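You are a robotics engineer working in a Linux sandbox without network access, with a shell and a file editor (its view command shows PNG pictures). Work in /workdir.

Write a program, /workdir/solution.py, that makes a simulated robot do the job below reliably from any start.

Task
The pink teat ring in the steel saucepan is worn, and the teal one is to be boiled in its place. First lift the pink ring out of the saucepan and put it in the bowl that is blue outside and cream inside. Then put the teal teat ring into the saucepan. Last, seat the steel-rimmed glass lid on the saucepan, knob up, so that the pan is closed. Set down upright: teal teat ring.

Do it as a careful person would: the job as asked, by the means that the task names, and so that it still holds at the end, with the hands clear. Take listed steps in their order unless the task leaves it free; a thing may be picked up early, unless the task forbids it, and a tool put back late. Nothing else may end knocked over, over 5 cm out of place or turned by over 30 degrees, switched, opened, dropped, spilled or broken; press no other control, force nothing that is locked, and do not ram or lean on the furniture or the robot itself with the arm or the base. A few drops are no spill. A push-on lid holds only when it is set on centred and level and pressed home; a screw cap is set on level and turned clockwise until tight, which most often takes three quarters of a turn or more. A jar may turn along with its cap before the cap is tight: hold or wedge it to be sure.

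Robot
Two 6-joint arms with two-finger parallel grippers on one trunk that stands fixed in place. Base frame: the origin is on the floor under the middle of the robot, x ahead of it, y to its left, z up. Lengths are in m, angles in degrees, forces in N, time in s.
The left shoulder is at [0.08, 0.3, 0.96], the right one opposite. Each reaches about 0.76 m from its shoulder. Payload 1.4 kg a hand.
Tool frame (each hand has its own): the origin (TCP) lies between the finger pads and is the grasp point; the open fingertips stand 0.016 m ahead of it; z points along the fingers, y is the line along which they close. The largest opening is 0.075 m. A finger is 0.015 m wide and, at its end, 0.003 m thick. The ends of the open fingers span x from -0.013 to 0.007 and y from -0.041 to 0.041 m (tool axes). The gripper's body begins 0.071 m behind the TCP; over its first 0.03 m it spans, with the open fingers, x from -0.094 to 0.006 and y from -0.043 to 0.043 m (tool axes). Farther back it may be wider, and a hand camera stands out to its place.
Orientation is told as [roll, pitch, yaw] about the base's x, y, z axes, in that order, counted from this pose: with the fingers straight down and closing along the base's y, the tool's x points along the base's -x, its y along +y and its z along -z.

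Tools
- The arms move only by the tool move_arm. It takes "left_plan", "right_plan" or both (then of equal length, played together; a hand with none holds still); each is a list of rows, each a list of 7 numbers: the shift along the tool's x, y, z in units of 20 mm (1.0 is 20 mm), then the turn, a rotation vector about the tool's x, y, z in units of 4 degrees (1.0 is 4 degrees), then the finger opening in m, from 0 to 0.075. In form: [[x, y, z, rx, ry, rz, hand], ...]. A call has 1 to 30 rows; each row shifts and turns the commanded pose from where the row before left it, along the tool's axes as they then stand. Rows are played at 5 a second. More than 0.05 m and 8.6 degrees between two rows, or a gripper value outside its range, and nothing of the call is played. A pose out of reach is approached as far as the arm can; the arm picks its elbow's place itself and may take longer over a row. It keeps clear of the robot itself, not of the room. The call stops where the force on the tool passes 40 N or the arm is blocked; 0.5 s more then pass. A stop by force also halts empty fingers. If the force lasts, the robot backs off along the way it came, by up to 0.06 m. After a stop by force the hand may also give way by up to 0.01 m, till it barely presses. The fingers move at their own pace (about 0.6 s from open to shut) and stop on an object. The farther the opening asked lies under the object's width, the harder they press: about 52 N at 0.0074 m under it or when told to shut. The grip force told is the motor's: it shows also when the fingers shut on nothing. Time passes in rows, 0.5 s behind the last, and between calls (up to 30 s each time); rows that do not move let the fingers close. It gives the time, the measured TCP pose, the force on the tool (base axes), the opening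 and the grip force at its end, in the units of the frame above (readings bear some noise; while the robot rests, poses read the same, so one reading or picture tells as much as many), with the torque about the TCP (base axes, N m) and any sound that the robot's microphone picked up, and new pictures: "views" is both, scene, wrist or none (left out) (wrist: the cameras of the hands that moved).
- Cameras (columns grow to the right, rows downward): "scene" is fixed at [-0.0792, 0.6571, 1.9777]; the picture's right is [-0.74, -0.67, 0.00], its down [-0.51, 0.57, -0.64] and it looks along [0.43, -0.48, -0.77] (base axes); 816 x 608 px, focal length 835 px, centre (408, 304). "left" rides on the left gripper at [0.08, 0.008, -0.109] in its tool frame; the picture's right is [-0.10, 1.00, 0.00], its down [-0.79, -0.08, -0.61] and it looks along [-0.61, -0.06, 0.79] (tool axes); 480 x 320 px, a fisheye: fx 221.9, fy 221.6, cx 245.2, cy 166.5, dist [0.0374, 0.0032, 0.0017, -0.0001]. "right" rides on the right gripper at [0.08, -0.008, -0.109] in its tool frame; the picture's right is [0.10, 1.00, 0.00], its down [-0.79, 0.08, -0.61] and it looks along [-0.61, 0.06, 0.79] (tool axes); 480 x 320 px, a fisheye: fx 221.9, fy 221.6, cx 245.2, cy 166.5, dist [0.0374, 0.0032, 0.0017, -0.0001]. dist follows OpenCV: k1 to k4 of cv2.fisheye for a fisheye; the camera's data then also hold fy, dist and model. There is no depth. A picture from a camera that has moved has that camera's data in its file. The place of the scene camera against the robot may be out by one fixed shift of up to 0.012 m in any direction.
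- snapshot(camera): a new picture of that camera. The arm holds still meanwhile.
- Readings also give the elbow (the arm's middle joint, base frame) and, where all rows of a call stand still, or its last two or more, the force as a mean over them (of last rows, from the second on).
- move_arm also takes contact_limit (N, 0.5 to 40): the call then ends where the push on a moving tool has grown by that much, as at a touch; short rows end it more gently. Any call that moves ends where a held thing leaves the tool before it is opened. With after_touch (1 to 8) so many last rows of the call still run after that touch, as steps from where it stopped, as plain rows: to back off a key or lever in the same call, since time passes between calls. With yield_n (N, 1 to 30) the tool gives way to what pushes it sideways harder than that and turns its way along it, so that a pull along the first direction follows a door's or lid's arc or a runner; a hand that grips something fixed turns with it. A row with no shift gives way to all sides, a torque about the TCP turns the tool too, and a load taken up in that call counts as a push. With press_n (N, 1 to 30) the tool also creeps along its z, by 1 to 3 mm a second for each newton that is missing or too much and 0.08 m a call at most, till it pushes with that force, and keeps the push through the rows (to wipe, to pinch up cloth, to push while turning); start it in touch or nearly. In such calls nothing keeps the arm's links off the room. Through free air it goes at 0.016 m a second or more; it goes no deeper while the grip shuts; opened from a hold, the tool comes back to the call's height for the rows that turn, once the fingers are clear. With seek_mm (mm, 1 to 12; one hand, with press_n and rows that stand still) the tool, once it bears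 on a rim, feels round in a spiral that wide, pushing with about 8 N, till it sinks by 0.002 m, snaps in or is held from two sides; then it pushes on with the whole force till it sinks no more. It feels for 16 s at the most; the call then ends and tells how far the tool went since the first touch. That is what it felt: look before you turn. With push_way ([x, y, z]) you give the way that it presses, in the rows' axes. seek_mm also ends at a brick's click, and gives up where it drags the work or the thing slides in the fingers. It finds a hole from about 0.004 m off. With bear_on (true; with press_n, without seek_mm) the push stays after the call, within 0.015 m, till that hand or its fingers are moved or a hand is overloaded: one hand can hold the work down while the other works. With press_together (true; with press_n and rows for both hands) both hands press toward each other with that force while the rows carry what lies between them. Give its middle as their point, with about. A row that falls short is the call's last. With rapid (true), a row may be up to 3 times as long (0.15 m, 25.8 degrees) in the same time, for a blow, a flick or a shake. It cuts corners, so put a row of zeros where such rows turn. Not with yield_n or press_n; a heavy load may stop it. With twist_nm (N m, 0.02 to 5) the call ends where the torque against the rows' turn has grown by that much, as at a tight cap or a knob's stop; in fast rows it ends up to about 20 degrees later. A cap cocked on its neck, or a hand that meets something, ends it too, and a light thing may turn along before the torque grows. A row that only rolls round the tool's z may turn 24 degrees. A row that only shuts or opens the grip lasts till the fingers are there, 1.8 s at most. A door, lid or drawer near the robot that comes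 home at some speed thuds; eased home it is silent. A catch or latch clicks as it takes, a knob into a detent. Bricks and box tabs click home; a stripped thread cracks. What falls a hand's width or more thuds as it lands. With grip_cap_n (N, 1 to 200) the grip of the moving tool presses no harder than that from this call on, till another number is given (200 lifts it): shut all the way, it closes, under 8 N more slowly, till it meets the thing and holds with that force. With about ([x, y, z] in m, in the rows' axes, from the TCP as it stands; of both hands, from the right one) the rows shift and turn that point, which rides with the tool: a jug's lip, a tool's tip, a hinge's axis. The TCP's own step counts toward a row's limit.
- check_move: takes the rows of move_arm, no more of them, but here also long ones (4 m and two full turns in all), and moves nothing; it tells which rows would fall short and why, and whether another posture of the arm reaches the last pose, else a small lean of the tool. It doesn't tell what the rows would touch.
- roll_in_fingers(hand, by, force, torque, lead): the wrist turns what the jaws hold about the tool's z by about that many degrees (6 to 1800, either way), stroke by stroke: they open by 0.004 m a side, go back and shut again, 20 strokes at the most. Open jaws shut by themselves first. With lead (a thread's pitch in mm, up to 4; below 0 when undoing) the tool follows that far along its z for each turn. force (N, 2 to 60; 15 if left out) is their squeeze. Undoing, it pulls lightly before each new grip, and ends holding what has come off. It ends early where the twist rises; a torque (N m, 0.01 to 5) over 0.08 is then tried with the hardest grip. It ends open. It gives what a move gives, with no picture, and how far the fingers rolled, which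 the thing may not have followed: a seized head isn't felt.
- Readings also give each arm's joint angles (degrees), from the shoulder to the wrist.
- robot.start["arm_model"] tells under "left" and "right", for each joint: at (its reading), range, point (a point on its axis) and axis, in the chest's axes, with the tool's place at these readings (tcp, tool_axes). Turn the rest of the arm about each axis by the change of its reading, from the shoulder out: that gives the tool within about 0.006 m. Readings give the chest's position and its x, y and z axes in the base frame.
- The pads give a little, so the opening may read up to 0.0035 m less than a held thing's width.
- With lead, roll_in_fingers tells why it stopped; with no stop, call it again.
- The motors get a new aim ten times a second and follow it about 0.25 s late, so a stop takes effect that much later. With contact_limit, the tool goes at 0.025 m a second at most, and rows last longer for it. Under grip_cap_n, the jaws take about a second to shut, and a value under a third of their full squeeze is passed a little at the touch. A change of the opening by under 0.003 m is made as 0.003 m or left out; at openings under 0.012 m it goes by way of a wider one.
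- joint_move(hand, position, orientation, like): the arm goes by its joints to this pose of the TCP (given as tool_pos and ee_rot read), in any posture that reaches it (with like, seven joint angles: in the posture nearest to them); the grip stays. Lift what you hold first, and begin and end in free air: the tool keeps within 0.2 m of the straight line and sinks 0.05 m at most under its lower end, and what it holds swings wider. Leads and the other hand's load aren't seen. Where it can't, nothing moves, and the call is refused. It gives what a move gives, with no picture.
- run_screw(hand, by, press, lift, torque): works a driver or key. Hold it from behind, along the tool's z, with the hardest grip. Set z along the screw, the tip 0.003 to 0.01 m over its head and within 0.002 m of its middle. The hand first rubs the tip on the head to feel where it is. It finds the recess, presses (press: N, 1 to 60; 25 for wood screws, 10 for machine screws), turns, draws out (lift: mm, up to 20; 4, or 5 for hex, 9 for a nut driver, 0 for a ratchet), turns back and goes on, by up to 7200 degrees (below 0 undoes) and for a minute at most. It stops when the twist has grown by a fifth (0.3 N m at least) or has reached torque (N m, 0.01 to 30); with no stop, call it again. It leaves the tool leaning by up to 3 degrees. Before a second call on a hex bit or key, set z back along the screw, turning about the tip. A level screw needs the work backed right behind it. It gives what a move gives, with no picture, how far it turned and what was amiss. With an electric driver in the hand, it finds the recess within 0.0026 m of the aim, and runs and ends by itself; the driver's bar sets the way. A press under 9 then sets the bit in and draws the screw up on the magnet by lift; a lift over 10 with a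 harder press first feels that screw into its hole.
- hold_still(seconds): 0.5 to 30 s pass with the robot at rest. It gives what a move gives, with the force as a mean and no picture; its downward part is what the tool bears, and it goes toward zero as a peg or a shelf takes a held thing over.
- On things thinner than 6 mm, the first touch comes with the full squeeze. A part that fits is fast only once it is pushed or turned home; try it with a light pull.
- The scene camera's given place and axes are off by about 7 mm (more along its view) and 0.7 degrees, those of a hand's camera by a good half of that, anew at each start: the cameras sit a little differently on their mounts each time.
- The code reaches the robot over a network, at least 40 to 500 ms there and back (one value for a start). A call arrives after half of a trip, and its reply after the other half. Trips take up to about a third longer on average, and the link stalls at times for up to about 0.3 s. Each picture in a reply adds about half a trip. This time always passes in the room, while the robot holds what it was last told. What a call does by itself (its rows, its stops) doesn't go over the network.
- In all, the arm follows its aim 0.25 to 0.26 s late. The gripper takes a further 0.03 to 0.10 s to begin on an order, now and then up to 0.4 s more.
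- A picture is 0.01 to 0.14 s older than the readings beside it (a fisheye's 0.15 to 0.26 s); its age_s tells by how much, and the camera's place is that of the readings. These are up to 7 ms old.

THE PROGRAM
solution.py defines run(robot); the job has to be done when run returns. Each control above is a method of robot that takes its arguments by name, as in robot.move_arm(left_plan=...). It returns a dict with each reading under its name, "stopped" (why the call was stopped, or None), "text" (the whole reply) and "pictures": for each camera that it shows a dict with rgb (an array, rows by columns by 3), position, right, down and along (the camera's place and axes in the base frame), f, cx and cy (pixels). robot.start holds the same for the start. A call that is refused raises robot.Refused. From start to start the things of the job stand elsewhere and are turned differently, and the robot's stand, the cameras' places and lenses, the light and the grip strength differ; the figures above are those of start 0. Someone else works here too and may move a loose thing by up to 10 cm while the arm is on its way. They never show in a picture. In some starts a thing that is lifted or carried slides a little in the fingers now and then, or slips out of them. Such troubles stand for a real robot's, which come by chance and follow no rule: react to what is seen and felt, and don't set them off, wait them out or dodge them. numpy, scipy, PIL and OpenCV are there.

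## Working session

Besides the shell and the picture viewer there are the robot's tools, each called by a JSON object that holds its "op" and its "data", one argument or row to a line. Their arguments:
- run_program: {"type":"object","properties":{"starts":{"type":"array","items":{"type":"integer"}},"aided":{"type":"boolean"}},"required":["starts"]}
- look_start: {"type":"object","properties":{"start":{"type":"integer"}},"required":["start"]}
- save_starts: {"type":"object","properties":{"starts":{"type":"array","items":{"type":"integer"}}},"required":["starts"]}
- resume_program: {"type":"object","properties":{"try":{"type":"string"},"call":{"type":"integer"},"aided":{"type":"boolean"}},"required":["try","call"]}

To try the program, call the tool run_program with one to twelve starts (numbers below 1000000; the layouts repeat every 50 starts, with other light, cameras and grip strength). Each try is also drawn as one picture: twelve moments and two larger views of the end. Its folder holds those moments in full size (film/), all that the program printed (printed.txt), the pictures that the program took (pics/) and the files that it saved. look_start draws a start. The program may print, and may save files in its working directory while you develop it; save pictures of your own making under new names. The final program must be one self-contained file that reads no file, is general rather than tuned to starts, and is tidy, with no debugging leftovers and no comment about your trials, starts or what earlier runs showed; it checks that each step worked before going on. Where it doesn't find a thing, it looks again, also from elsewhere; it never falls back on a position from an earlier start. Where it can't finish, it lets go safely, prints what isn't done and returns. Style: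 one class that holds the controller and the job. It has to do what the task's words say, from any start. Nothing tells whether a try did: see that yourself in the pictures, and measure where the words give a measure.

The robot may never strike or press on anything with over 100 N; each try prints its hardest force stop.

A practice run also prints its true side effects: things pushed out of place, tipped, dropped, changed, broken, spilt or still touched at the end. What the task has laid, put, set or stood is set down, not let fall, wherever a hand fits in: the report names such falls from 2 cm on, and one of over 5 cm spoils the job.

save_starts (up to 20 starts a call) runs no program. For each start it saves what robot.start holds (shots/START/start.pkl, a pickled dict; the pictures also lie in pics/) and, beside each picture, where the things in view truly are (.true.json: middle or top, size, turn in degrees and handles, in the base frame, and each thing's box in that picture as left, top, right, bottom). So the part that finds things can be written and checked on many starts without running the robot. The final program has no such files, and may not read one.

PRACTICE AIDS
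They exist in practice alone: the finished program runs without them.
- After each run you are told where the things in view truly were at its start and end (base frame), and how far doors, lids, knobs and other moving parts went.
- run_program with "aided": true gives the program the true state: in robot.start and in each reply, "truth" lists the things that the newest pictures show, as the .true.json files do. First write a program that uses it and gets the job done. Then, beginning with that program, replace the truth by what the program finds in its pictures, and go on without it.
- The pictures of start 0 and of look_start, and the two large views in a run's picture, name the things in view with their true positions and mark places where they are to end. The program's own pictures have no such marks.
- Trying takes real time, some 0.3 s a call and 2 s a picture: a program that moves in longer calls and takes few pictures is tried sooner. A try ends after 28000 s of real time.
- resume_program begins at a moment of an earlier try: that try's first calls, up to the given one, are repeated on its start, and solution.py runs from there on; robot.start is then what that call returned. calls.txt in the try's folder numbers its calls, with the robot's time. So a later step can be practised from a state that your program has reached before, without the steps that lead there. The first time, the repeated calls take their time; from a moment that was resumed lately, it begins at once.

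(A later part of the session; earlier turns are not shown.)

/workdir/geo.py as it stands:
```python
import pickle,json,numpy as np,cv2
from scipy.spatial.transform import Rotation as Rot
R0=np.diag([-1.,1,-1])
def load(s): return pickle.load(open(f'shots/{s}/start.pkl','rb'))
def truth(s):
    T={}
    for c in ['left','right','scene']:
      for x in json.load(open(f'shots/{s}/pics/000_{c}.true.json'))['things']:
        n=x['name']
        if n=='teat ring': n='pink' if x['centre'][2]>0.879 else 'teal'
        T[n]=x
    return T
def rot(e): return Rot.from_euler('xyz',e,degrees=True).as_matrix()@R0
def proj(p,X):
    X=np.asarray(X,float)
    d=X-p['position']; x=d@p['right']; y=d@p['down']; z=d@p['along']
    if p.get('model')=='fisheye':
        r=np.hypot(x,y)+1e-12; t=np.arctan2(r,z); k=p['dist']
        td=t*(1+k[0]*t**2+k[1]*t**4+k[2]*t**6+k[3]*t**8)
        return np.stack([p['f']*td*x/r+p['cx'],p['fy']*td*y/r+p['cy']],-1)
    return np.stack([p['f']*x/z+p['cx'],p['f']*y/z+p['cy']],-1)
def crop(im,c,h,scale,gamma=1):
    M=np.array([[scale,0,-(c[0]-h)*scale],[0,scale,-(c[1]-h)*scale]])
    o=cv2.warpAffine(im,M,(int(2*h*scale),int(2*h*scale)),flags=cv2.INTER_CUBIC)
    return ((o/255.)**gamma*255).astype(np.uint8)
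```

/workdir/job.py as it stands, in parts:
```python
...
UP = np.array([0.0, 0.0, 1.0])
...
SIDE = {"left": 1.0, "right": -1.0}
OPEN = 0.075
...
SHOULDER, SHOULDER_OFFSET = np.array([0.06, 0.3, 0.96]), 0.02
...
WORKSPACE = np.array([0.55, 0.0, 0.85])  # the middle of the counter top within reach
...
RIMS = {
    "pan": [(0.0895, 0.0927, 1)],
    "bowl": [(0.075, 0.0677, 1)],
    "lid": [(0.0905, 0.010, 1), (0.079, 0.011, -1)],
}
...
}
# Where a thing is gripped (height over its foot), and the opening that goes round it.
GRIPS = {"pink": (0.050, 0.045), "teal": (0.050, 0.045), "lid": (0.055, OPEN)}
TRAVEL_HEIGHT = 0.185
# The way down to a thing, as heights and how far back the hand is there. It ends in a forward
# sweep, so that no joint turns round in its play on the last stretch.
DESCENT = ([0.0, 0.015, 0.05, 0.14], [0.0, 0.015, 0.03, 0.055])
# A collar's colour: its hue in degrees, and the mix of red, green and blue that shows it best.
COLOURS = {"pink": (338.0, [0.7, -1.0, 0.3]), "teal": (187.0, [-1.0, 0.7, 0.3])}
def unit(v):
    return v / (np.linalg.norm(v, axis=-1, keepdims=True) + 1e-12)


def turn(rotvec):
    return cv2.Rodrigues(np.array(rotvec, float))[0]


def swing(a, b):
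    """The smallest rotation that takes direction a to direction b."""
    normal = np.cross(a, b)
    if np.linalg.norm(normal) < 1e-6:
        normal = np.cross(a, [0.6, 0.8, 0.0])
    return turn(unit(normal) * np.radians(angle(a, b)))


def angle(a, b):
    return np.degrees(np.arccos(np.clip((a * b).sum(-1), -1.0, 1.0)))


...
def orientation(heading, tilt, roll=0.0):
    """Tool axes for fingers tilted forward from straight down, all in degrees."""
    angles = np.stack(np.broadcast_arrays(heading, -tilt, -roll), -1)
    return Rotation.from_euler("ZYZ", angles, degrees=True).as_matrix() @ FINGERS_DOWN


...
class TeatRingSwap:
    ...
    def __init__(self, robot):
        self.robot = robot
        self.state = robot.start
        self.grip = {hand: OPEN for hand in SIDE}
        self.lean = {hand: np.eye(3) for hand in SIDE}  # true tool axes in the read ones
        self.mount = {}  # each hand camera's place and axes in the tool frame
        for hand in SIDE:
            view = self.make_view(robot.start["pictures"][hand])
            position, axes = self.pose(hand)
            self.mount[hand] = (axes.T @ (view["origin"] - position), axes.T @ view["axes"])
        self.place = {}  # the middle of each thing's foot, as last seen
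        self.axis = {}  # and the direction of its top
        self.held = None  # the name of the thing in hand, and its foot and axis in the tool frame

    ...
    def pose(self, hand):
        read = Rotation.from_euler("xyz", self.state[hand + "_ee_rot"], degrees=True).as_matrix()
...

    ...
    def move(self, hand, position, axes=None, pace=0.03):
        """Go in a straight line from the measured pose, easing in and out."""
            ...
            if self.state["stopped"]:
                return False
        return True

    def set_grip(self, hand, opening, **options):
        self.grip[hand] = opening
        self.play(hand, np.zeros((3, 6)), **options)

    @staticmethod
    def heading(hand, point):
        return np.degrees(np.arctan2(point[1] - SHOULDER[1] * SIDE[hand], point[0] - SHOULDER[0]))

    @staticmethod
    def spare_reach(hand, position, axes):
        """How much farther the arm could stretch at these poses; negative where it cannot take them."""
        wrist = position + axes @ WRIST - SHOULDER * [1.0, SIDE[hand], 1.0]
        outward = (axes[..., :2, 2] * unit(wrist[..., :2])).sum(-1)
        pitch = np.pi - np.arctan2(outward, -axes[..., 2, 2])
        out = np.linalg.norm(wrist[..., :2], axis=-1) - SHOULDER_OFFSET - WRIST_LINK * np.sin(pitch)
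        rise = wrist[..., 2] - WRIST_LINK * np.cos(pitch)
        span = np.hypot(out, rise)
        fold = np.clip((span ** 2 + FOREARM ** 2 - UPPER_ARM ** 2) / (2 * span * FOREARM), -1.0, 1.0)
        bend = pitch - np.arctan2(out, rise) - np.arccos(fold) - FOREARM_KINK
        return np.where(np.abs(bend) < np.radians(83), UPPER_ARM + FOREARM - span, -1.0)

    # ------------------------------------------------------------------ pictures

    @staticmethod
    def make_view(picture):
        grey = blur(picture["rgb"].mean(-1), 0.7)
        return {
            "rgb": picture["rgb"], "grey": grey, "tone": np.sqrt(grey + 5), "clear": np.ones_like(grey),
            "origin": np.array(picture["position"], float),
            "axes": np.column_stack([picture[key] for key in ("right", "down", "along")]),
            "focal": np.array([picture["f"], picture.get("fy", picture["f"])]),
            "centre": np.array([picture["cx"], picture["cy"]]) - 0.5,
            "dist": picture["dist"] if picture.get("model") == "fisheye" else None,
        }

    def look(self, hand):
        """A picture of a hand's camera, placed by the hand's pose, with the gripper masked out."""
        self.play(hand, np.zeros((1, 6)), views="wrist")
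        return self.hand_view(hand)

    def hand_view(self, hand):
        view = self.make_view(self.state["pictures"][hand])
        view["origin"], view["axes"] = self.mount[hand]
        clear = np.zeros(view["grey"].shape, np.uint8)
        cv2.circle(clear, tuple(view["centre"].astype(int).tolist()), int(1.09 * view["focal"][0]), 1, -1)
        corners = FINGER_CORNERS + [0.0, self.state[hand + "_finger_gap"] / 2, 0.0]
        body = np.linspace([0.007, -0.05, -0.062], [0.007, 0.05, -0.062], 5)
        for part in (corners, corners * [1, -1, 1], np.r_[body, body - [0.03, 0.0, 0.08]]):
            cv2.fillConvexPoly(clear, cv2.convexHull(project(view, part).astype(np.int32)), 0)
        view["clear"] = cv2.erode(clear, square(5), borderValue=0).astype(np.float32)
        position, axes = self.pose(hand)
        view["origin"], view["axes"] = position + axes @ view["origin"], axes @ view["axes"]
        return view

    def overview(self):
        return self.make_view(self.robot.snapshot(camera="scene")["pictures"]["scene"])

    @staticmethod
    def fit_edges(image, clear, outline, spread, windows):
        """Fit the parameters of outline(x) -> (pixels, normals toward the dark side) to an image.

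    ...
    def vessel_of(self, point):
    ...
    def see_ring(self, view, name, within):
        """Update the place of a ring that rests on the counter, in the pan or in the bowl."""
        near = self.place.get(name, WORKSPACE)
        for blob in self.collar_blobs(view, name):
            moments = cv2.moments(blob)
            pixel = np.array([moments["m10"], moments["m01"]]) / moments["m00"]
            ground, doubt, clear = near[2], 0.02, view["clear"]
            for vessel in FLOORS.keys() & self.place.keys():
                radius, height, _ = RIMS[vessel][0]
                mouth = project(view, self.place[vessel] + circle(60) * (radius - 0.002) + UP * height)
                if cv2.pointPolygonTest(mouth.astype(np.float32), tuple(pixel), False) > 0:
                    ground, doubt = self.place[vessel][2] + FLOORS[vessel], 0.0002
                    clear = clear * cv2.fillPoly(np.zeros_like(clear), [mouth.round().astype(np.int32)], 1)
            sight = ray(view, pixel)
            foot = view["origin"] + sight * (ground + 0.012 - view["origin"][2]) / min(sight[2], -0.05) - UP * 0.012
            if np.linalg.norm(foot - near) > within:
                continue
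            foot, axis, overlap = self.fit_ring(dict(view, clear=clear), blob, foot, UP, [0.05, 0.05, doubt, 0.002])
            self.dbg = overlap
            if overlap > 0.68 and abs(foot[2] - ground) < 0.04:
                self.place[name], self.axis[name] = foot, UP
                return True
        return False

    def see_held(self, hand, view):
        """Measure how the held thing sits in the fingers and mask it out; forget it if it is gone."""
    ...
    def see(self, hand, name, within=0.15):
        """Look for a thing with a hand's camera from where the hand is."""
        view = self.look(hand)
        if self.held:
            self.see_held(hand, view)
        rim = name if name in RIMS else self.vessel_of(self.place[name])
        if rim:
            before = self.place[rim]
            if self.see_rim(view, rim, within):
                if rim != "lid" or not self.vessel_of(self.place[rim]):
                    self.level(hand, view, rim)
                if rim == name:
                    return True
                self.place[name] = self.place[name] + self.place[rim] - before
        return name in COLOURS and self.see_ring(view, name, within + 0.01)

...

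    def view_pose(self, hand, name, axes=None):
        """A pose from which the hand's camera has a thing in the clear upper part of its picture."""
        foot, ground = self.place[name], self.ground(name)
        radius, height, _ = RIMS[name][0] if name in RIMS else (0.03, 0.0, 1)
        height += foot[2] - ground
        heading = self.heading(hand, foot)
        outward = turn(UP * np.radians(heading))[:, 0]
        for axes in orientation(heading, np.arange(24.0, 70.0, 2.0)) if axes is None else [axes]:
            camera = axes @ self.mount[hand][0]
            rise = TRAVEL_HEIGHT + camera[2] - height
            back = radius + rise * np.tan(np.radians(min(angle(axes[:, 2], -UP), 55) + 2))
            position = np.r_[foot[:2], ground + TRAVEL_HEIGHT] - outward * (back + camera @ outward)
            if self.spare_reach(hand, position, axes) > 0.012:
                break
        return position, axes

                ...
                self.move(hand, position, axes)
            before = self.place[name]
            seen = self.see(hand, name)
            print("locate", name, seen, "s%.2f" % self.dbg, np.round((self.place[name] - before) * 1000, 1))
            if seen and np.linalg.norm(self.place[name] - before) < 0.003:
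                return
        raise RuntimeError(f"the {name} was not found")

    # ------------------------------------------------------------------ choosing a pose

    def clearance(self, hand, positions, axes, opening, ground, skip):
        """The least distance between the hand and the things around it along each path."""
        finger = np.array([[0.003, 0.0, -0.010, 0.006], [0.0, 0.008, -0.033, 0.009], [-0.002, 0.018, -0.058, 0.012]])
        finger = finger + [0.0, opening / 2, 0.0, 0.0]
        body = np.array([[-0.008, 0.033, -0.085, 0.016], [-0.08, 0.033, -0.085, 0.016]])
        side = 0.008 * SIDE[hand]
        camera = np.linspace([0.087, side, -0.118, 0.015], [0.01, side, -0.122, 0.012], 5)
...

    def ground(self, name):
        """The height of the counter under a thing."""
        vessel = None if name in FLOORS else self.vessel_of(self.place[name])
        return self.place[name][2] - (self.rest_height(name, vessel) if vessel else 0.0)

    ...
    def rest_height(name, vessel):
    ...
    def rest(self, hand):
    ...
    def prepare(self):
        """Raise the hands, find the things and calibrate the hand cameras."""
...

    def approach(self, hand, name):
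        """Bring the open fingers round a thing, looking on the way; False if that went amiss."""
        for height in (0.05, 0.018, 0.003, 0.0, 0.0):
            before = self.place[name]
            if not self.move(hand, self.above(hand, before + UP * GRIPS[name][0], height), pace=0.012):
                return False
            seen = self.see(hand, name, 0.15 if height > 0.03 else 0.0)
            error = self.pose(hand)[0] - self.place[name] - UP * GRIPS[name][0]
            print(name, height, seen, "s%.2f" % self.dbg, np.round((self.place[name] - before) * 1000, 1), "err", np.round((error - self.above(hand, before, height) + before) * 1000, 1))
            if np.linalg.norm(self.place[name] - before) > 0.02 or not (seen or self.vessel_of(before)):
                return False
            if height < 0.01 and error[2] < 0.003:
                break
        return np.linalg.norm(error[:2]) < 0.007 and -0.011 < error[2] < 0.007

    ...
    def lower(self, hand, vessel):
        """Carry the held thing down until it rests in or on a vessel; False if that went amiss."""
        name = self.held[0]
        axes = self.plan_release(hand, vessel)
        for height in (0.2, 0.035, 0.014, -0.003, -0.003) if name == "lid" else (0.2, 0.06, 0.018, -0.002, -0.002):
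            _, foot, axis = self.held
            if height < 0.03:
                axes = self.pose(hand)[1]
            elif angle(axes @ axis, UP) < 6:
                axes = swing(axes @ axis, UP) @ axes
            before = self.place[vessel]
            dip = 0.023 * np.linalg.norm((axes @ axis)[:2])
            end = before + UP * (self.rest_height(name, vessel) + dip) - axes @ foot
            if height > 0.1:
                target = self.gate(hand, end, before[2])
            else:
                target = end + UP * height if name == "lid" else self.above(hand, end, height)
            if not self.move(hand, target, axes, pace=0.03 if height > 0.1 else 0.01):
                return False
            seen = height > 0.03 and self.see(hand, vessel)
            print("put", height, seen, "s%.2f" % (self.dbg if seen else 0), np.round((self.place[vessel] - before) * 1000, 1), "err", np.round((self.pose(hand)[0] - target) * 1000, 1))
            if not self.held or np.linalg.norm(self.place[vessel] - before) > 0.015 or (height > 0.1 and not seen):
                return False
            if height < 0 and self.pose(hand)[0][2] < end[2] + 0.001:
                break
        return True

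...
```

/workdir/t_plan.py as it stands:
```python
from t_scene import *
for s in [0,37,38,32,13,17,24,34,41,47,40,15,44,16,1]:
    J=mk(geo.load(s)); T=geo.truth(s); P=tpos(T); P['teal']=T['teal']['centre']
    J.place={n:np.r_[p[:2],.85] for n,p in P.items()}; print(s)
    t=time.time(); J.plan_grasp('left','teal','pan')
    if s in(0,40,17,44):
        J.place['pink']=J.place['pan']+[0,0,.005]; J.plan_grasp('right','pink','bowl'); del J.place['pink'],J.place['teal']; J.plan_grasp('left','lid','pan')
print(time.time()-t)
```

```bash
cd /workdir && cp job.py v2.py && python - <<'E'
s=open('job.py').read()
def rep(a,b,n=1):
    global s
    assert s.count(a)>=1,a
    s=s.replace(a,b)
rep('''# Where a thing is gripped (height over its foot), and the opening that goes round it.
GRIPS = {"pink": (0.050, 0.045), "teal": (0.050, 0.045), "lid": (0.055, OPEN)}
''','''# Where a thing is gripped (height over its foot), and the opening that goes round it.
GRIPS = {"pink": (0.045, 0.045), "teal": (0.045, 0.045), "lid": (0.048, OPEN)}
BITE = np.array([0.002, 0.0, 0.007])  # where that point is to lie in the tool frame
''')
rep("DESCENT = ([0.0, 0.015, 0.05, 0.14], [0.0, 0.015, 0.03, 0.055])","DESCENT = ([0.0, 0.07, 0.14], [0.0, 0.05, 0.065])")
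rep('''    @staticmethod
    def spare_reach(hand, position, axes):
        """How much farther the arm could stretch at these poses; negative where it cannot take them."""
''','''    def spare_reach(self, hand, position, axes):
        """How much farther the arm could stretch at these poses; negative where it cannot take them."""
        axes = axes @ self.lean[hand].T
''')
rep('''            foot = view["origin"] + sight * (ground + 0.012 - view["origin"][2]) / min(sight[2], -0.05) - UP * 0.012
            if np.linalg.norm(foot - near) > within:
                continue
''','''            eye = view["origin"] - UP * 0.012
            foot = eye + sight * (sight @ (near - eye))
            if np.linalg.norm(foot - near) > 0.02:
                foot = eye + sight * (ground - eye[2]) / min(sight[2], -0.05)
            if np.linalg.norm(foot - near) > within + 0.02:
                continue
''')
rep("return name in COLOURS and self.see_ring(view, name, within + 0.01)","return name in COLOURS and self.see_ring(view, name, within)")
a=s.index("    def view_pose("); b=s.index("    # ------------------------------------------------------------------ choosing a pose")
s=s[:a]+'''    def go_and_face(self, hand, point, ground, roll=0.0):
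        """Move so that the hand's camera has a point in the clear part of its picture.

        A rolled hand looks more steeply into a vessel. A hand that holds something keeps its tilt.
        """
        heading = self.heading(hand, point)
        choices = orientation(heading, np.arange(24.0, 70.0, 2.0), roll)
        if self.held:
            axes = self.pose(hand)[1]
            choices = [turn(UP * (np.radians(heading) - np.arctan2(axes[1, 2], axes[0, 2]))) @ axes]
        for axes in choices:
            camera = axes @ self.mount[hand][0]
            sight = axes @ [-0.34, -0.6 * axes[2, 1], 1.0]
            sight[2] = min(sight[2], -0.4)
            position = point - camera + sight * (ground + TRAVEL_HEIGHT + camera[2] - point[2]) / sight[2]
            if self.spare_reach(hand, position, axes) > 0.012:
                break
        if np.linalg.norm(position - self.pose(hand)[0]) > 0.03 or np.abs(axes - self.pose(hand)[1]).max() > 0.2:
            self.move(hand, position, axes)

    def confirm(self, hand, name):
        """Look at a thing where it was last seen, from several sides if need be, until two looks agree."""
        rolls = [0.0, 75.0 * SIDE[hand], -75.0 * SIDE[hand]]
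        for _ in range(8):
            before = self.place[name]
            rim = name if name in RIMS else self.vessel_of(before)
            point = self.place[rim] + UP * RIMS[rim][0][1] if rim else before + UP * 0.03
            self.go_and_face(hand, point, self.ground(name), rolls[0])
            seen = self.see(hand, name)
            print("locate", name, rolls[0], seen, "s%.2f" % self.dbg, np.round((self.place[name] - before) * 1000, 1))
            if seen and np.linalg.norm(self.place[name] - before) < 0.003:
                return True
            rolls = rolls if seen else rolls[1:]
            if not rolls:
                break
        return False

    def spot(self, view, name):
        """Search a whole picture for a thing."""
        self.place.pop(name, None)
        return (self.see_rim if name in RIMS else self.see_ring)(view, name, 0.55)

    def locate(self, hand, name):
        """Find a thing: where it was, in the fixed camera's picture, in the vessels, or on the counter."""
        if name in self.place and self.confirm(hand, name):
            return
        if not self.held:
            self.rest(hand)
        if self.spot(self.overview(), name) and self.confirm(hand, name):
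            return
        for vessel in FLOORS if name in COLOURS else ():
            if vessel in self.place and self.place[vessel][1] * SIDE[hand] > -0.15:
                self.place[name] = self.place[vessel] + UP * FLOORS[vessel]
                if self.confirm(hand, name):
                    return
        for x, y in ((0.5, 0.3), (0.7, 0.3), (0.65, 0.05), (0.5, 0.0), (0.45, 0.5)):
            self.go_and_face(hand, np.array([x, y * SIDE[hand], WORKSPACE[2]]), WORKSPACE[2])
            if self.spot(self.look(hand), name) and self.confirm(hand, name):
                return
        raise RuntimeError(f"the {name} was not found")

'''+s[b:]
a=s.index("    @staticmethod\n    def above("); b=s.index("    def ground(self, name)")
s=s[:a]+'''    @staticmethod
    def above(hand, position, height, sweep=True):
        """The point at a height on the way down to a position."""
        outward = unit((position - SHOULDER * [1.0, SIDE[hand], 1.0]) * [1.0, 1.0, 0.0])
        return position + UP * height - sweep * outward * np.interp(height, *DESCENT)

    def gate(self, hand, position, ground, sweep=True):
        return self.above(hand, position, np.maximum(ground + TRAVEL_HEIGHT - position[..., 2:], 0.0), sweep)

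    def hardship(self, hand, name, positions, axes, ground, sweep=True):
        """A cost for coming down to each pose with or for a thing: it grows as reach or room runs out."""
        heights = (ground + TRAVEL_HEIGHT - positions[:, None, 2:]) * np.array([0.0, 0.12, 0.3, 0.52, 1.0])[:, None]
        path = self.above(hand, positions[:, None], heights, sweep)
        reach = self.spare_reach(hand, path, axes[:, None]).min(1)
        room = self.clearance(hand, path, axes, GRIPS[name][1], ground, name)
        cost = (np.maximum(0.016 - reach, 0) / 0.0025) ** 2 + (np.maximum(0.018 - room, 0) / 0.002) ** 2
        self.dbg = reach, room
        return cost + 1000 * (reach < 0.001) + 1000 * (room < 0.001)

    def grip_point(self, name):
        return self.place[name] + self.axis[name] * GRIPS[name][0]

    def plan_grasp(self, hand, name, vessel):
        """The tool axes for taking a thing so that it can also be set down in or on a vessel."""
        veer, tilt, roll = np.mgrid[-20:21:10, 10:81:2, -35:36:5].reshape(3, -1).astype(float)
        cost = tilt / 10 + np.abs(veer) / 8 + (roll / 8) ** 2
        goal = self.place[vessel] + UP * (self.rest_height(name, vessel) + GRIPS[name][0])
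        axes = orientation(self.heading(hand, goal) + veer, tilt, roll)
        later = self.hardship(hand, name, goal - axes @ BITE, axes, self.ground(vessel), name != "lid")
        cost += later if name == "lid" else np.minimum(later, 6.0)
        axes = orientation(self.heading(hand, self.place[name]) + veer, tilt, roll)
        cost += self.hardship(hand, name, self.grip_point(name) - axes @ BITE, axes, self.ground(name))
        best = cost.argmin()
        print(name, "plan", veer[best], tilt[best], roll[best], "cost %.1f reach %.4f room %.4f" % (cost[best], self.dbg[0][best], self.dbg[1][best]))
        return axes[best]

    def plan_release(self, hand, vessel):
        """The tool axes that stand the held thing as upright in or on a vessel as reach and room allow."""
        name, foot, axis = self.held
        veer, tilt, roll = np.mgrid[-20:21:10, 10:81:2, -70:71:5].reshape(3, -1).astype(float)
        axes = orientation(self.heading(hand, self.place[vessel]) + veer, tilt, roll)
        positions = self.place[vessel] + UP * self.rest_height(name, vessel) - axes @ foot
        cost = self.hardship(hand, name, positions, axes, self.ground(vessel), name != "lid")
        cost += (angle(axes @ axis, UP) / (2 if name == "lid" else 8)) ** 2 + np.abs(veer) / 8
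        best = axes[cost.argmin()]
        i = cost.argmin(); print(name, "release", veer[i], tilt[i], roll[i], "cost %.1f reach %.4f room %.4f" % (cost[i], self.dbg[0][i], self.dbg[1][i]), "off %.1f" % angle(best @ axis, UP))
        return best

'''+s[b:]
a=s.index("    def approach(self"); 
s=s[:a]+'''    def approach(self, hand, name, axes):
        """Bring the open fingers round a thing, looking on the way; False if that went amiss."""
        for height in (0.07, 0.042, 0.018, 0.0, 0.0):
            before = self.place[name]
            target = self.above(hand, self.grip_point(name) - axes @ BITE, height)
            if not self.move(hand, target, axes if height > 0.05 else None, pace=0.015):
                return False
            seen = self.see(hand, name, 0.15 if height > 0.03 else 0.0)
            position, axes = self.pose(hand)
            error = axes.T @ (self.grip_point(name) - position) - BITE
            print(name, height, seen, "s%.2f" % self.dbg, np.round((self.place[name] - before) * 1000, 1), "err", np.round((position - target) * 1000, 1), np.round(error * 1000, 1) if height == 0 else "")
            if np.linalg.norm(self.place[name] - before) > 0.02:
                return False
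            if not (seen or height > 0.05 or self.vessel_of(before)):
                return False
            if (np.abs(error - [-0.002, 0.0, -0.003]) < [0.007, 0.005, 0.008]).all():
                return True
        return False

    def lift(self, hand, ground):
        position = self.pose(hand)[0]
        self.move(hand, self.gate(hand, position, ground), pace=0.015)

    def pick(self, hand, name, vessel):
        axes = self.plan_grasp(hand, name, vessel)
        ground = self.ground(name)
        self.move(hand, self.gate(hand, self.grip_point(name) - axes @ BITE, ground), axes)
        if self.approach(hand, name, axes):
            self.set_grip(hand, 0.0, grip_cap_n=40 if name == "lid" else 15)
            position, axes = self.pose(hand)
            self.held = name, axes.T @ (self.place[name] - position), axes.T @ self.axis[name]
        self.lift(hand, ground)
        if self.held:
            self.see_held(hand, self.look(hand))
        return self.held is not None

    def lower(self, hand, vessel):
        """Carry the held thing down until it rests in or on a vessel; False if that went amiss."""
        name = self.held[0]
        axes = self.plan_release(hand, vessel)
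        for height in (0.046, 0.046, 0.028, 0.012, -0.003, -0.003) if name == "lid" else (0.13, 0.07, 0.042, 0.018, -0.002, -0.002):
            _, foot, axis = self.held
            if height < 0.02:
                axes = self.pose(hand)[1]
            elif angle(axes @ axis, UP) < 6:
                axes = swing(axes @ axis, UP) @ axes
            before = self.place[vessel]
            dip = 0.023 * np.linalg.norm((axes @ axis)[:2])
            end = before + UP * (self.rest_height(name, vessel) + dip) - axes @ foot
            target = self.above(hand, end, height, name != "lid")
            if not self.move(hand, target, axes, pace=0.02 if height > 0.03 else 0.01):
                return False
            seen = height > 0.03 and self.see(hand, vessel)
            print("put", height, seen, "s%.2f" % (self.dbg if seen else 0), np.round((self.place[vessel] - before) * 1000, 1), "err", np.round((self.pose(hand)[0] - target) * 1000, 1))
            if not self.held or np.linalg.norm(self.place[vessel] - before) > 0.015:
                return False
            if height < 0 and self.pose(hand)[0][2] < end[2] + 0.001:
                break
        return True

    def put(self, hand, vessel):
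        name = self.held[0]
        for _ in range(4):
            axes = self.plan_release(hand, vessel)
            axes = turn(UP * np.radians(self.heading(hand, self.pose(hand)[0]) - self.heading(hand, self.place[vessel]))) @ axes
            position = self.pose(hand)[0]
            self.move(hand, self.above(hand, position, 0.0) - 0.0 * position, axes) if False else None
            self.keep = axes
            self.locate(hand, vessel)
            if self.held and self.lower(hand, vessel):
                break
            self.lift(hand, self.place[vessel][2])
            if not self.held:
                return
        self.held = None
        self.set_grip(hand, GRIPS[name][1])
        self.lift(hand, self.place[vessel][2])
        self.place[name] = self.place[vessel] + UP * self.rest_height(name, vessel)

    def is_placed(self, name, vessel):
        offset = self.place[name] - self.place[vessel] - UP * self.rest_height(name, vessel)
        print("check", name, np.round(offset * 1000, 1), "%.1f" % angle(self.axis[name], UP))
        if name == "lid":
            return np.linalg.norm(offset) < 0.01 and angle(self.axis[name], UP) < 3
        return self.vessel_of(self.place[name]) == vessel

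    def transfer(self, hand, name, vessel):
        for attempts_left in range(6, -1, -1):
            self.set_grip(hand, GRIPS[name][1])
            self.locate(hand, name)
            if self.is_placed(name, vessel):
                return
            if attempts_left and self.pick(hand, name, vessel):
                self.put(hand, vessel)
        raise RuntimeError("failed")

    def run(self):
        self.prepare()
        self.locate("right", "bowl")
        self.locate("right", "pan")
        self.transfer("right", "pink", "bowl")
        self.rest("right")
        self.locate("left", "pan")
        self.locate("left", "lid")
        self.transfer("left", "teal", "pan")
        self.transfer("left", "lid", "pan")
        self.rest("left")
'''
rep('''            axes = self.plan_release(hand, vessel)
            axes = turn(UP * np.radians(self.heading(hand, self.pose(hand)[0]) - self.heading(hand, self.place[vessel]))) @ axes
            position = self.pose(hand)[0]
            self.move(hand, self.above(hand, position, 0.0) - 0.0 * position, axes) if False else None
            self.keep = axes
''','''            self.carriage = self.plan_release(hand, vessel)
''')
rep('''        heading = self.heading(hand, point)
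        choices = orientation(heading, np.arange(24.0, 70.0, 2.0), roll)
        if self.held:
            axes = self.pose(hand)[1]
            choices = [turn(UP * (np.radians(heading) - np.arctan2(axes[1, 2], axes[0, 2]))) @ axes]
        for axes in choices:
''','''        choices = orientation(self.heading(hand, point), np.arange(24.0, 70.0, 2.0), roll)
        for axes in [self.carriage] if self.held else choices:
''')
rep('''        self.held = None  # the name''','''        self.carriage = None  # the tool axes in which the held thing is carried
        self.held = None  # the name''')
open('job.py','w').write(s)
E
python t_plan.py 2>&1 | tail -40; cat t_scene.py | head -20
```

```text
0
Traceback (most recent call last):
  File "/workdir/t_plan.py", line 5, in <module>
    t=time.time(); J.plan_grasp('left','teal','pan')
                   ~~~~~~~~~~~~^^^^^^^^^^^^^^^^^^^^^
  File "/workdir/job.py", line 615, in plan_grasp
    cost += self.hardship(hand, name, self.grip_point(name) - axes @ BITE, axes, self.ground(name))
                                      ~~~~~~~~~~~~~~~^^^^^^
  File "/workdir/job.py", line 604, in grip_point
    return self.place[name] + self.axis[name] * GRIPS[name][0]
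                              ~~~~~~~~~^^^^^^
KeyError: 'teal'
import pickle,glob,sys,time,numpy as np,cv2
from job import *
import geo
class R: pass
def mk(start):
    r=R(); r.start=start; return TeatRingSwap(r)
def tpos(T): return {'pan':T['pink']['centre'],'lid':T['saucepan lid']['centre'],'bowl':T['cereal bowl']['centre']}
if __name__=='__main__':
  J=mk(geo.load(0)); cases=[]
  for f in sorted(glob.glob('runs/006_*/log.pkl')):
    L=pickle.load(open(f,'rb')); s=int(f.split('start')[1].split('/')[0])
    for e in L:
        if e['tag']=='park': cases.append((s,e['pictures']['scene'],geo.truth(s%50)))
  if len(sys.argv)>1: cases=[(s,geo.load(s)['pictures']['scene'],geo.truth(s)) for s in range(50)]
  for s,p,T in cases:
    v=J.make_view(p); out=''; t=time.time()
    for n in RIMS:
        r=J.find_rim(v,n,np.array([.55,0,.85]),.55)
        tp=tpos(T)[n]
        out+=f' {n} '+('   --------------------  ' if r is None else '%4.0f %4.0f %4.0f a%.1f s%.2f'%(*(r[0]-[*tp[:2],.85])*1000,angle(r[1],UP),J.dbg))
```

```bash
cd /workdir && sed -i 's/; print(s)$/; J.axis={n:UP for n in P}; J.axis["pink"]=UP; print(s)/' t_plan.py && python t_plan.py 2>&1 | tail -50
```

```text
0
teal plan 10.0 70.0 -35.0 cost 99.9 reach 0.0079 room 0.0030
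pink plan 0.0 40.0 0.0 cost 7.5 reach 0.0124 room 0.0156
lid plan 0.0 38.0 0.0 cost 3.8 reach 0.0521 room 0.0548
37
teal plan -10.0 68.0 35.0 cost 42.2 reach 0.0087 room 0.0165
38
teal plan 0.0 68.0 35.0 cost 32.8 reach 0.0146 room 0.0165
32
teal plan -10.0 66.0 30.0 cost 29.0 reach 0.0136 room 0.0172
13
teal plan -10.0 66.0 30.0 cost 29.6 reach 0.0168 room 0.0154
17
teal plan 10.0 64.0 -30.0 cost 32.5 reach 0.0120 room 0.0150
pink plan 0.0 32.0 0.0 cost 3.2 reach 0.0231 room 0.0221
lid plan 0.0 46.0 0.0 cost 4.6 reach 0.0695 room 0.0531
24
teal plan 0.0 64.0 20.0 cost 24.5 reach 0.0109 room 0.0155
34
teal plan 0.0 62.0 10.0 cost 14.9 reach 0.0150 room 0.0160
41
teal plan 0.0 62.0 10.0 cost 14.8 reach 0.0176 room 0.0160
47
teal plan 0.0 62.0 -5.0 cost 18.1 reach 0.0162 room 0.0133
40
teal plan 0.0 48.0 0.0 cost 10.8 reach 0.0157 room 0.0283
pink plan 0.0 44.0 0.0 cost 12.4 reach 0.0189 room 0.0123
lid plan 0.0 50.0 0.0 cost 5.0 reach 0.1854 room 0.0482
15
teal plan 0.0 28.0 0.0 cost 2.8 reach 0.0237 room 0.0246
44
teal plan 20.0 60.0 -5.0 cost 15.1 reach 0.0188 room 0.0170
pink plan 0.0 22.0 0.0 cost 2.2 reach 0.0162 room 0.0291
lid plan 0.0 40.0 0.0 cost 4.0 reach 0.1282 room 0.0544
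16
teal plan 0.0 48.0 0.0 cost 10.8 reach 0.0176 room 0.0493
1
teal plan 0.0 40.0 0.0 cost 5.4 reach 0.0157 room 0.0251
0.10991907119750977
```

```bash
cd /workdir && sed -i 's/-35:36:5\]/-45:46:5]/' job.py && python t_plan.py 2>&1 | head -8
```

```text
0
teal plan 0.0 70.0 -45.0 cost 69.5 reach 0.0072 room 0.0110
pink plan 0.0 40.0 0.0 cost 7.5 reach 0.0124 room 0.0156
lid plan 0.0 38.0 0.0 cost 3.8 reach 0.0521 room 0.0548
37
teal plan -10.0 70.0 40.0 cost 39.9 reach 0.0155 room 0.0164
38
teal plan 0.0 68.0 35.0 cost 32.8 reach 0.0146 room 0.0165
```

{"op": "run_program", "data": {
  "starts": [0,37,40,15,24,17],
  "aided": true
}}

```text
start 0: the program ran to its end; ended at 270 s after 174 calls; force stops 0; side effects: none; picture: runs/013_start0/film.png
truly, at the start (base frame, m): teat ring middle [0.55, 0.08, 0.881], turned -90.0 degrees; cereal bowl middle [0.507, -0.217, 0.884], turned 0.0 degrees; teat ring middle [0.802, 0.216, 0.876], turned -11.0 degrees; saucepan middle [0.633, 0.08, 0.899], turned 0.0 degrees; saucepan lid middle [0.62, 0.315, 0.879], turned -136.0 degrees; top drawer middle [0.599, 0.247, 0.706], slid to 0.0 (shut 0.0, open 0.38); kitchen scale tare button middle [0.682, -0.329, 0.869], slid to -0.0 (shut 0.0, open 0.002); teat cover middle [0.687, 0.633, 0.875], turned -90.0 degrees; pan cupboard left door middle [0.419, -0.236, 0.454], turned to 0.0 degrees (shut 0.0, open 100.0)
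truly, at the end (base frame, m): teat ring middle [0.504, -0.217, 0.884], turned -117.0 degrees; cereal bowl middle [0.507, -0.217, 0.884], turned 0.0 degrees; teat ring middle [0.797, 0.213, 0.876], turned -10.0 degrees; saucepan middle [0.633, 0.08, 0.899], turned 0.0 degrees; saucepan lid middle [0.62, 0.315, 0.879], turned -136.0 degrees; spare teat cover middle [0.85, 0.3, 0.875], turned -90.0 degrees; top drawer middle [0.599, 0.247, 0.706], slid to 0.0 (shut 0.0, open 0.38); kettle base middle [0.91, 0.06, 0.861], turned -90.0 degrees; kitchen scale tare button middle [0.682, -0.329, 0.869], slid to -0.0 (shut 0.0, open 0.002); teat cover middle [0.687, 0.633, 0.875], turned -90.0 degrees
truly, parts that move: top drawer slides from 0 (shut) to 380 (open) mm: 0 at the start, 0 to 0 on the way, 0 at the end; kitchen scale tare button slides from 0 (shut) to 2 (open) mm: -0 at the start, -0 to -0 on the way, -0 at the end; pan cupboard left door turns from 0 (shut) to 100 (open) degrees: 0 at the start, 0 to 0 on the way, 0 at the end; microwave door turns from 0 (shut) to 100 (open) degrees: 0 at the start, 0 to 0 on the way, 0 at the end; kettle switch turns from 0 (shut) to 14 (open) degrees: 0 at the start, 0 to 0 on the way, 0 at the end

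start 37: the program ran to its end; ended at 92 s after 65 calls; force stops 0; side effects: none; picture: runs/013_start37/film.png
truly, at the start (base frame, m): teat ring middle [0.55, -0.02, 0.881], turned -90.0 degrees; cereal bowl middle [0.514, -0.356, 0.884], turned 70.0 degrees; teat ring middle [0.781, 0.13, 0.876], turned 52.0 degrees; saucepan middle [0.633, -0.02, 0.899], turned 0.0 degrees; saucepan lid middle [0.564, 0.289, 0.879], turned 49.0 degrees; top drawer middle [0.599, 0.147, 0.706], slid to 0.0 (shut 0.0, open 0.38); teat cover middle [0.687, 0.533, 0.875], turned -90.0 degrees; kitchen scale tare button middle [0.682, -0.429, 0.869], slid to -0.0 (shut 0.0, open 0.002); pan cupboard left door middle [0.419, -0.336, 0.454], turned to 0.0 degrees (shut 0.0, open 100.0)
truly, at the end (base frame, m): teat ring middle [0.55, -0.02, 0.881], turned -90.0 degrees; cereal bowl middle [0.514, -0.356, 0.884], turned 70.0 degrees; teat ring middle [0.781, 0.13, 0.876], turned 52.0 degrees; saucepan middle [0.633, -0.02, 0.899], turned 0.0 degrees; saucepan lid middle [0.564, 0.289, 0.879], turned 49.0 degrees; kitchen scale tare button middle [0.682, -0.429, 0.869], slid to -0.0 (shut 0.0, open 0.002); kitchen scale middle [0.765, -0.37, 0.859], turned -87.0 degrees
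truly, parts that move: top drawer slides from 0 (shut) to 380 (open) mm: 0 at the start, 0 to 0 on the way, 0 at the end; kitchen scale tare button slides from 0 (shut) to 2 (open) mm: -0 at the start, -0 to -0 on the way, -0 at the end; pan cupboard left door turns from 0 (shut) to 100 (open) degrees: 0 at the start, 0 to 0 on the way, 0 at the end; microwave door turns from 0 (shut) to 100 (open) degrees: 0 at the start, 0 to 0 on the way, 0 at the end

start 40: the program ran to its end; ended at 167 s after 87 calls; force stops 0; side effects: none; picture: runs/013_start40/film.png
truly, at the start (base frame, m): teat ring middle [0.6, 0.03, 0.881], turned -90.0 degrees; cereal bowl middle [0.569, -0.283, 0.884], turned 120.0 degrees; teat ring middle [0.715, 0.294, 0.876], turned 40.0 degrees; saucepan middle [0.683, 0.03, 0.899], turned 0.0 degrees; saucepan lid middle [0.501, 0.348, 0.879], turned 171.0 degrees; top drawer middle [0.649, 0.197, 0.706], slid to 0.0 (shut 0.0, open 0.38); kitchen scale tare button middle [0.732, -0.379, 0.869], slid to -0.0 (shut 0.0, open 0.002); kitchen scale middle [0.815, -0.32, 0.859], turned -87.0 degrees; pan cupboard left door middle [0.469, -0.286, 0.454], turned to 0.0 degrees (shut 0.0, open 100.0); teat cover middle [0.737, 0.583, 0.875], turned -90.0 degrees
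truly, at the end (base frame, m): teat ring middle [0.567, -0.285, 0.884], turned -128.0 degrees; cereal bowl middle [0.569, -0.283, 0.884], turned 120.0 degrees; teat ring middle [0.715, 0.294, 0.876], turned 40.0 degrees; saucepan middle [0.683, 0.03, 0.899], turned 0.0 degrees; saucepan lid middle [0.501, 0.348, 0.879], turned 171.0 degrees
truly, parts that move: top drawer slides from 0 (shut) to 380 (open) mm: 0 at the start, 0 to 0 on the way, 0 at the end; kitchen scale tare button slides from 0 (shut) to 2 (open) mm: -0 at the start, -0 to -0 on the way, -0 at the end; pan cupboard left door turns from 0 (shut) to 100 (open) degrees: 0 at the start, 0 to 0 on the way, 0 at the end; microwave door turns from 0 (shut) to 100 (open) degrees: 0 at the start, 0 to 0 on the way, 0 at the end; middle drawer slides from 0 (shut) to 380 (open) mm: 0 at the start, 0 to 0 on the way, 0 at the end

start 15: the program ran to its end; ended at 203 s after 117 calls; force stops 0; side effects: none; picture: runs/013_start15/film.png
truly, at the start (base frame, m): teat ring middle [0.5, -0.02, 0.881], turned -90.0 degrees; cereal bowl middle [0.459, -0.295, 0.884], turned -97.0 degrees; teat ring middle [0.576, 0.129, 0.876], turned -101.0 degrees; saucepan middle [0.583, -0.02, 0.899], turned 0.0 degrees; saucepan lid middle [0.434, 0.3, 0.879], turned 128.0 degrees; top drawer middle [0.549, 0.147, 0.706], slid to 0.0 (shut 0.0, open 0.38); kitchen scale tare button middle [0.632, -0.429, 0.869], slid to -0.0 (shut 0.0, open 0.002); teat cover middle [0.637, 0.533, 0.875], turned -90.0 degrees; kitchen scale middle [0.715, -0.37, 0.859], turned -87.0 degrees; pan cupboard left door middle [0.369, -0.336, 0.454], turned to 0.0 degrees (shut 0.0, open 100.0)
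truly, at the end (base frame, m): teat ring middle [0.489, -0.03, 0.881], turned -98.0 degrees; cereal bowl middle [0.459, -0.295, 0.884], turned -97.0 degrees; teat ring middle [0.576, 0.129, 0.876], turned -101.0 degrees; saucepan middle [0.583, -0.02, 0.899], turned 0.0 degrees; saucepan lid middle [0.434, 0.3, 0.879], turned 128.0 degrees; kettle base middle [0.86, -0.04, 0.861], turned -90.0 degrees; spare teat cover middle [0.8, 0.2, 0.875], turned -90.0 degrees; measuring jug middle [0.83, -0.247, 0.922], turned -90.0 degrees; kitchen scale middle [0.715, -0.37, 0.859], turned -87.0 degrees
truly, parts that move: top drawer slides from 0 (shut) to 380 (open) mm: 0 at the start, 0 to 0 on the way, 0 at the end; kitchen scale tare button slides from 0 (shut) to 2 (open) mm: -0 at the start, -0 to -0 on the way, -0 at the end; pan cupboard left door turns from 0 (shut) to 100 (open) degrees: 0 at the start, 0 to 0 on the way, 0 at the end; microwave door turns from 0 (shut) to 100 (open) degrees: 0 at the start, 0 to 0 on the way, 0 at the end; kitchen timer dial turns from 0 (shut) to 355 (open) degrees: 0 at the start, 0 to 0 on the way, 0 at the end

start 24: the program ran to its end; ended at 74 s after 48 calls; force stops 0; side effects: none; picture: runs/013_start24/film.png
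truly, at the start (base frame, m): teat ring middle [0.55, 0.03, 0.881], turned -90.0 degrees; cereal bowl middle [0.477, -0.199, 0.884], turned -6.0 degrees; teat ring middle [0.777, 0.219, 0.876], turned -149.0 degrees; saucepan middle [0.633, 0.03, 0.899], turned 0.0 degrees; saucepan lid middle [0.55, 0.374, 0.879], turned 86.0 degrees; top drawer middle [0.599, 0.197, 0.706], slid to 0.0 (shut 0.0, open 0.38); kitchen scale tare button middle [0.682, -0.379, 0.869], slid to -0.0 (shut 0.0, open 0.002); teat cover middle [0.687, 0.583, 0.875], turned -90.0 degrees; pan cupboard left door middle [0.419, -0.286, 0.454], turned to 0.0 degrees (shut 0.0, open 100.0)
truly, at the end (base frame, m): teat ring middle [0.55, 0.03, 0.881], turned -90.0 degrees; cereal bowl middle [0.477, -0.199, 0.884], turned -6.0 degrees; teat ring middle [0.777, 0.219, 0.876], turned -149.0 degrees; saucepan middle [0.633, 0.03, 0.899], turned 0.0 degrees; saucepan lid middle [0.55, 0.374, 0.879], turned 86.0 degrees; kitchen scale tare button middle [0.682, -0.379, 0.869], slid to -0.0 (shut 0.0, open 0.002); microwave door middle [0.718, -0.634, 0.991], turned to 0.0 degrees (shut 0.0, open 100.0)
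truly, parts that move: top drawer slides from 0 (shut) to 380 (open) mm: 0 at the start, 0 to 0 on the way, 0 at the end; kitchen scale tare button slides from 0 (shut) to 2 (open) mm: -0 at the start, -0 to -0 on the way, -0 at the end; pan cupboard left door turns from 0 (shut) to 100 (open) degrees: 0 at the start, 0 to 0 on the way, 0 at the end; microwave door turns from 0 (shut) to 100 (open) degrees: 0 at the start, 0 to 0 on the way, 0 at the end

start 17: the program ran to its end; ended at 106 s after 67 calls; force stops 0; side effects: none; picture: runs/013_start17/film.png
truly, at the start (base frame, m): teat ring middle [0.55, -0.02, 0.881], turned -90.0 degrees; cereal bowl middle [0.492, -0.274, 0.884], turned -97.0 degrees; teat ring middle [0.762, 0.122, 0.876], turned -16.0 degrees; saucepan middle [0.633, -0.02, 0.899], turned 0.0 degrees; saucepan lid middle [0.642, 0.286, 0.879], turned -6.0 degrees; top drawer middle [0.599, 0.147, 0.706], slid to 0.0 (shut 0.0, open 0.38); teat cover middle [0.687, 0.533, 0.875], turned -90.0 degrees; kitchen scale tare button middle [0.682, -0.429, 0.869], slid to -0.0 (shut 0.0, open 0.002); pan cupboard left door middle [0.419, -0.336, 0.454], turned to 0.0 degrees (shut 0.0, open 100.0)
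truly, at the end (base frame, m): teat ring middle [0.55, -0.02, 0.881], turned -90.0 degrees; cereal bowl middle [0.492, -0.274, 0.884], turned -97.0 degrees; teat ring middle [0.762, 0.122, 0.876], turned -16.0 degrees; saucepan middle [0.633, -0.02, 0.899], turned 0.0 degrees; saucepan lid middle [0.642, 0.286, 0.879], turned -6.0 degrees
truly, parts that move: top drawer slides from 0 (shut) to 380 (open) mm: 0 at the start, 0 to 0 on the way, 0 at the end; kitchen scale tare button slides from 0 (shut) to 2 (open) mm: -0 at the start, -0 to -0 on the way, -0 at the end; pan cupboard left door turns from 0 (shut) to 100 (open) degrees: 0 at the start, 0 to 0 on the way, 0 at the end; microwave door turns from 0 (shut) to 100 (open) degrees: 0 at the start, 0 to 0 on the way, 0 at the end
```

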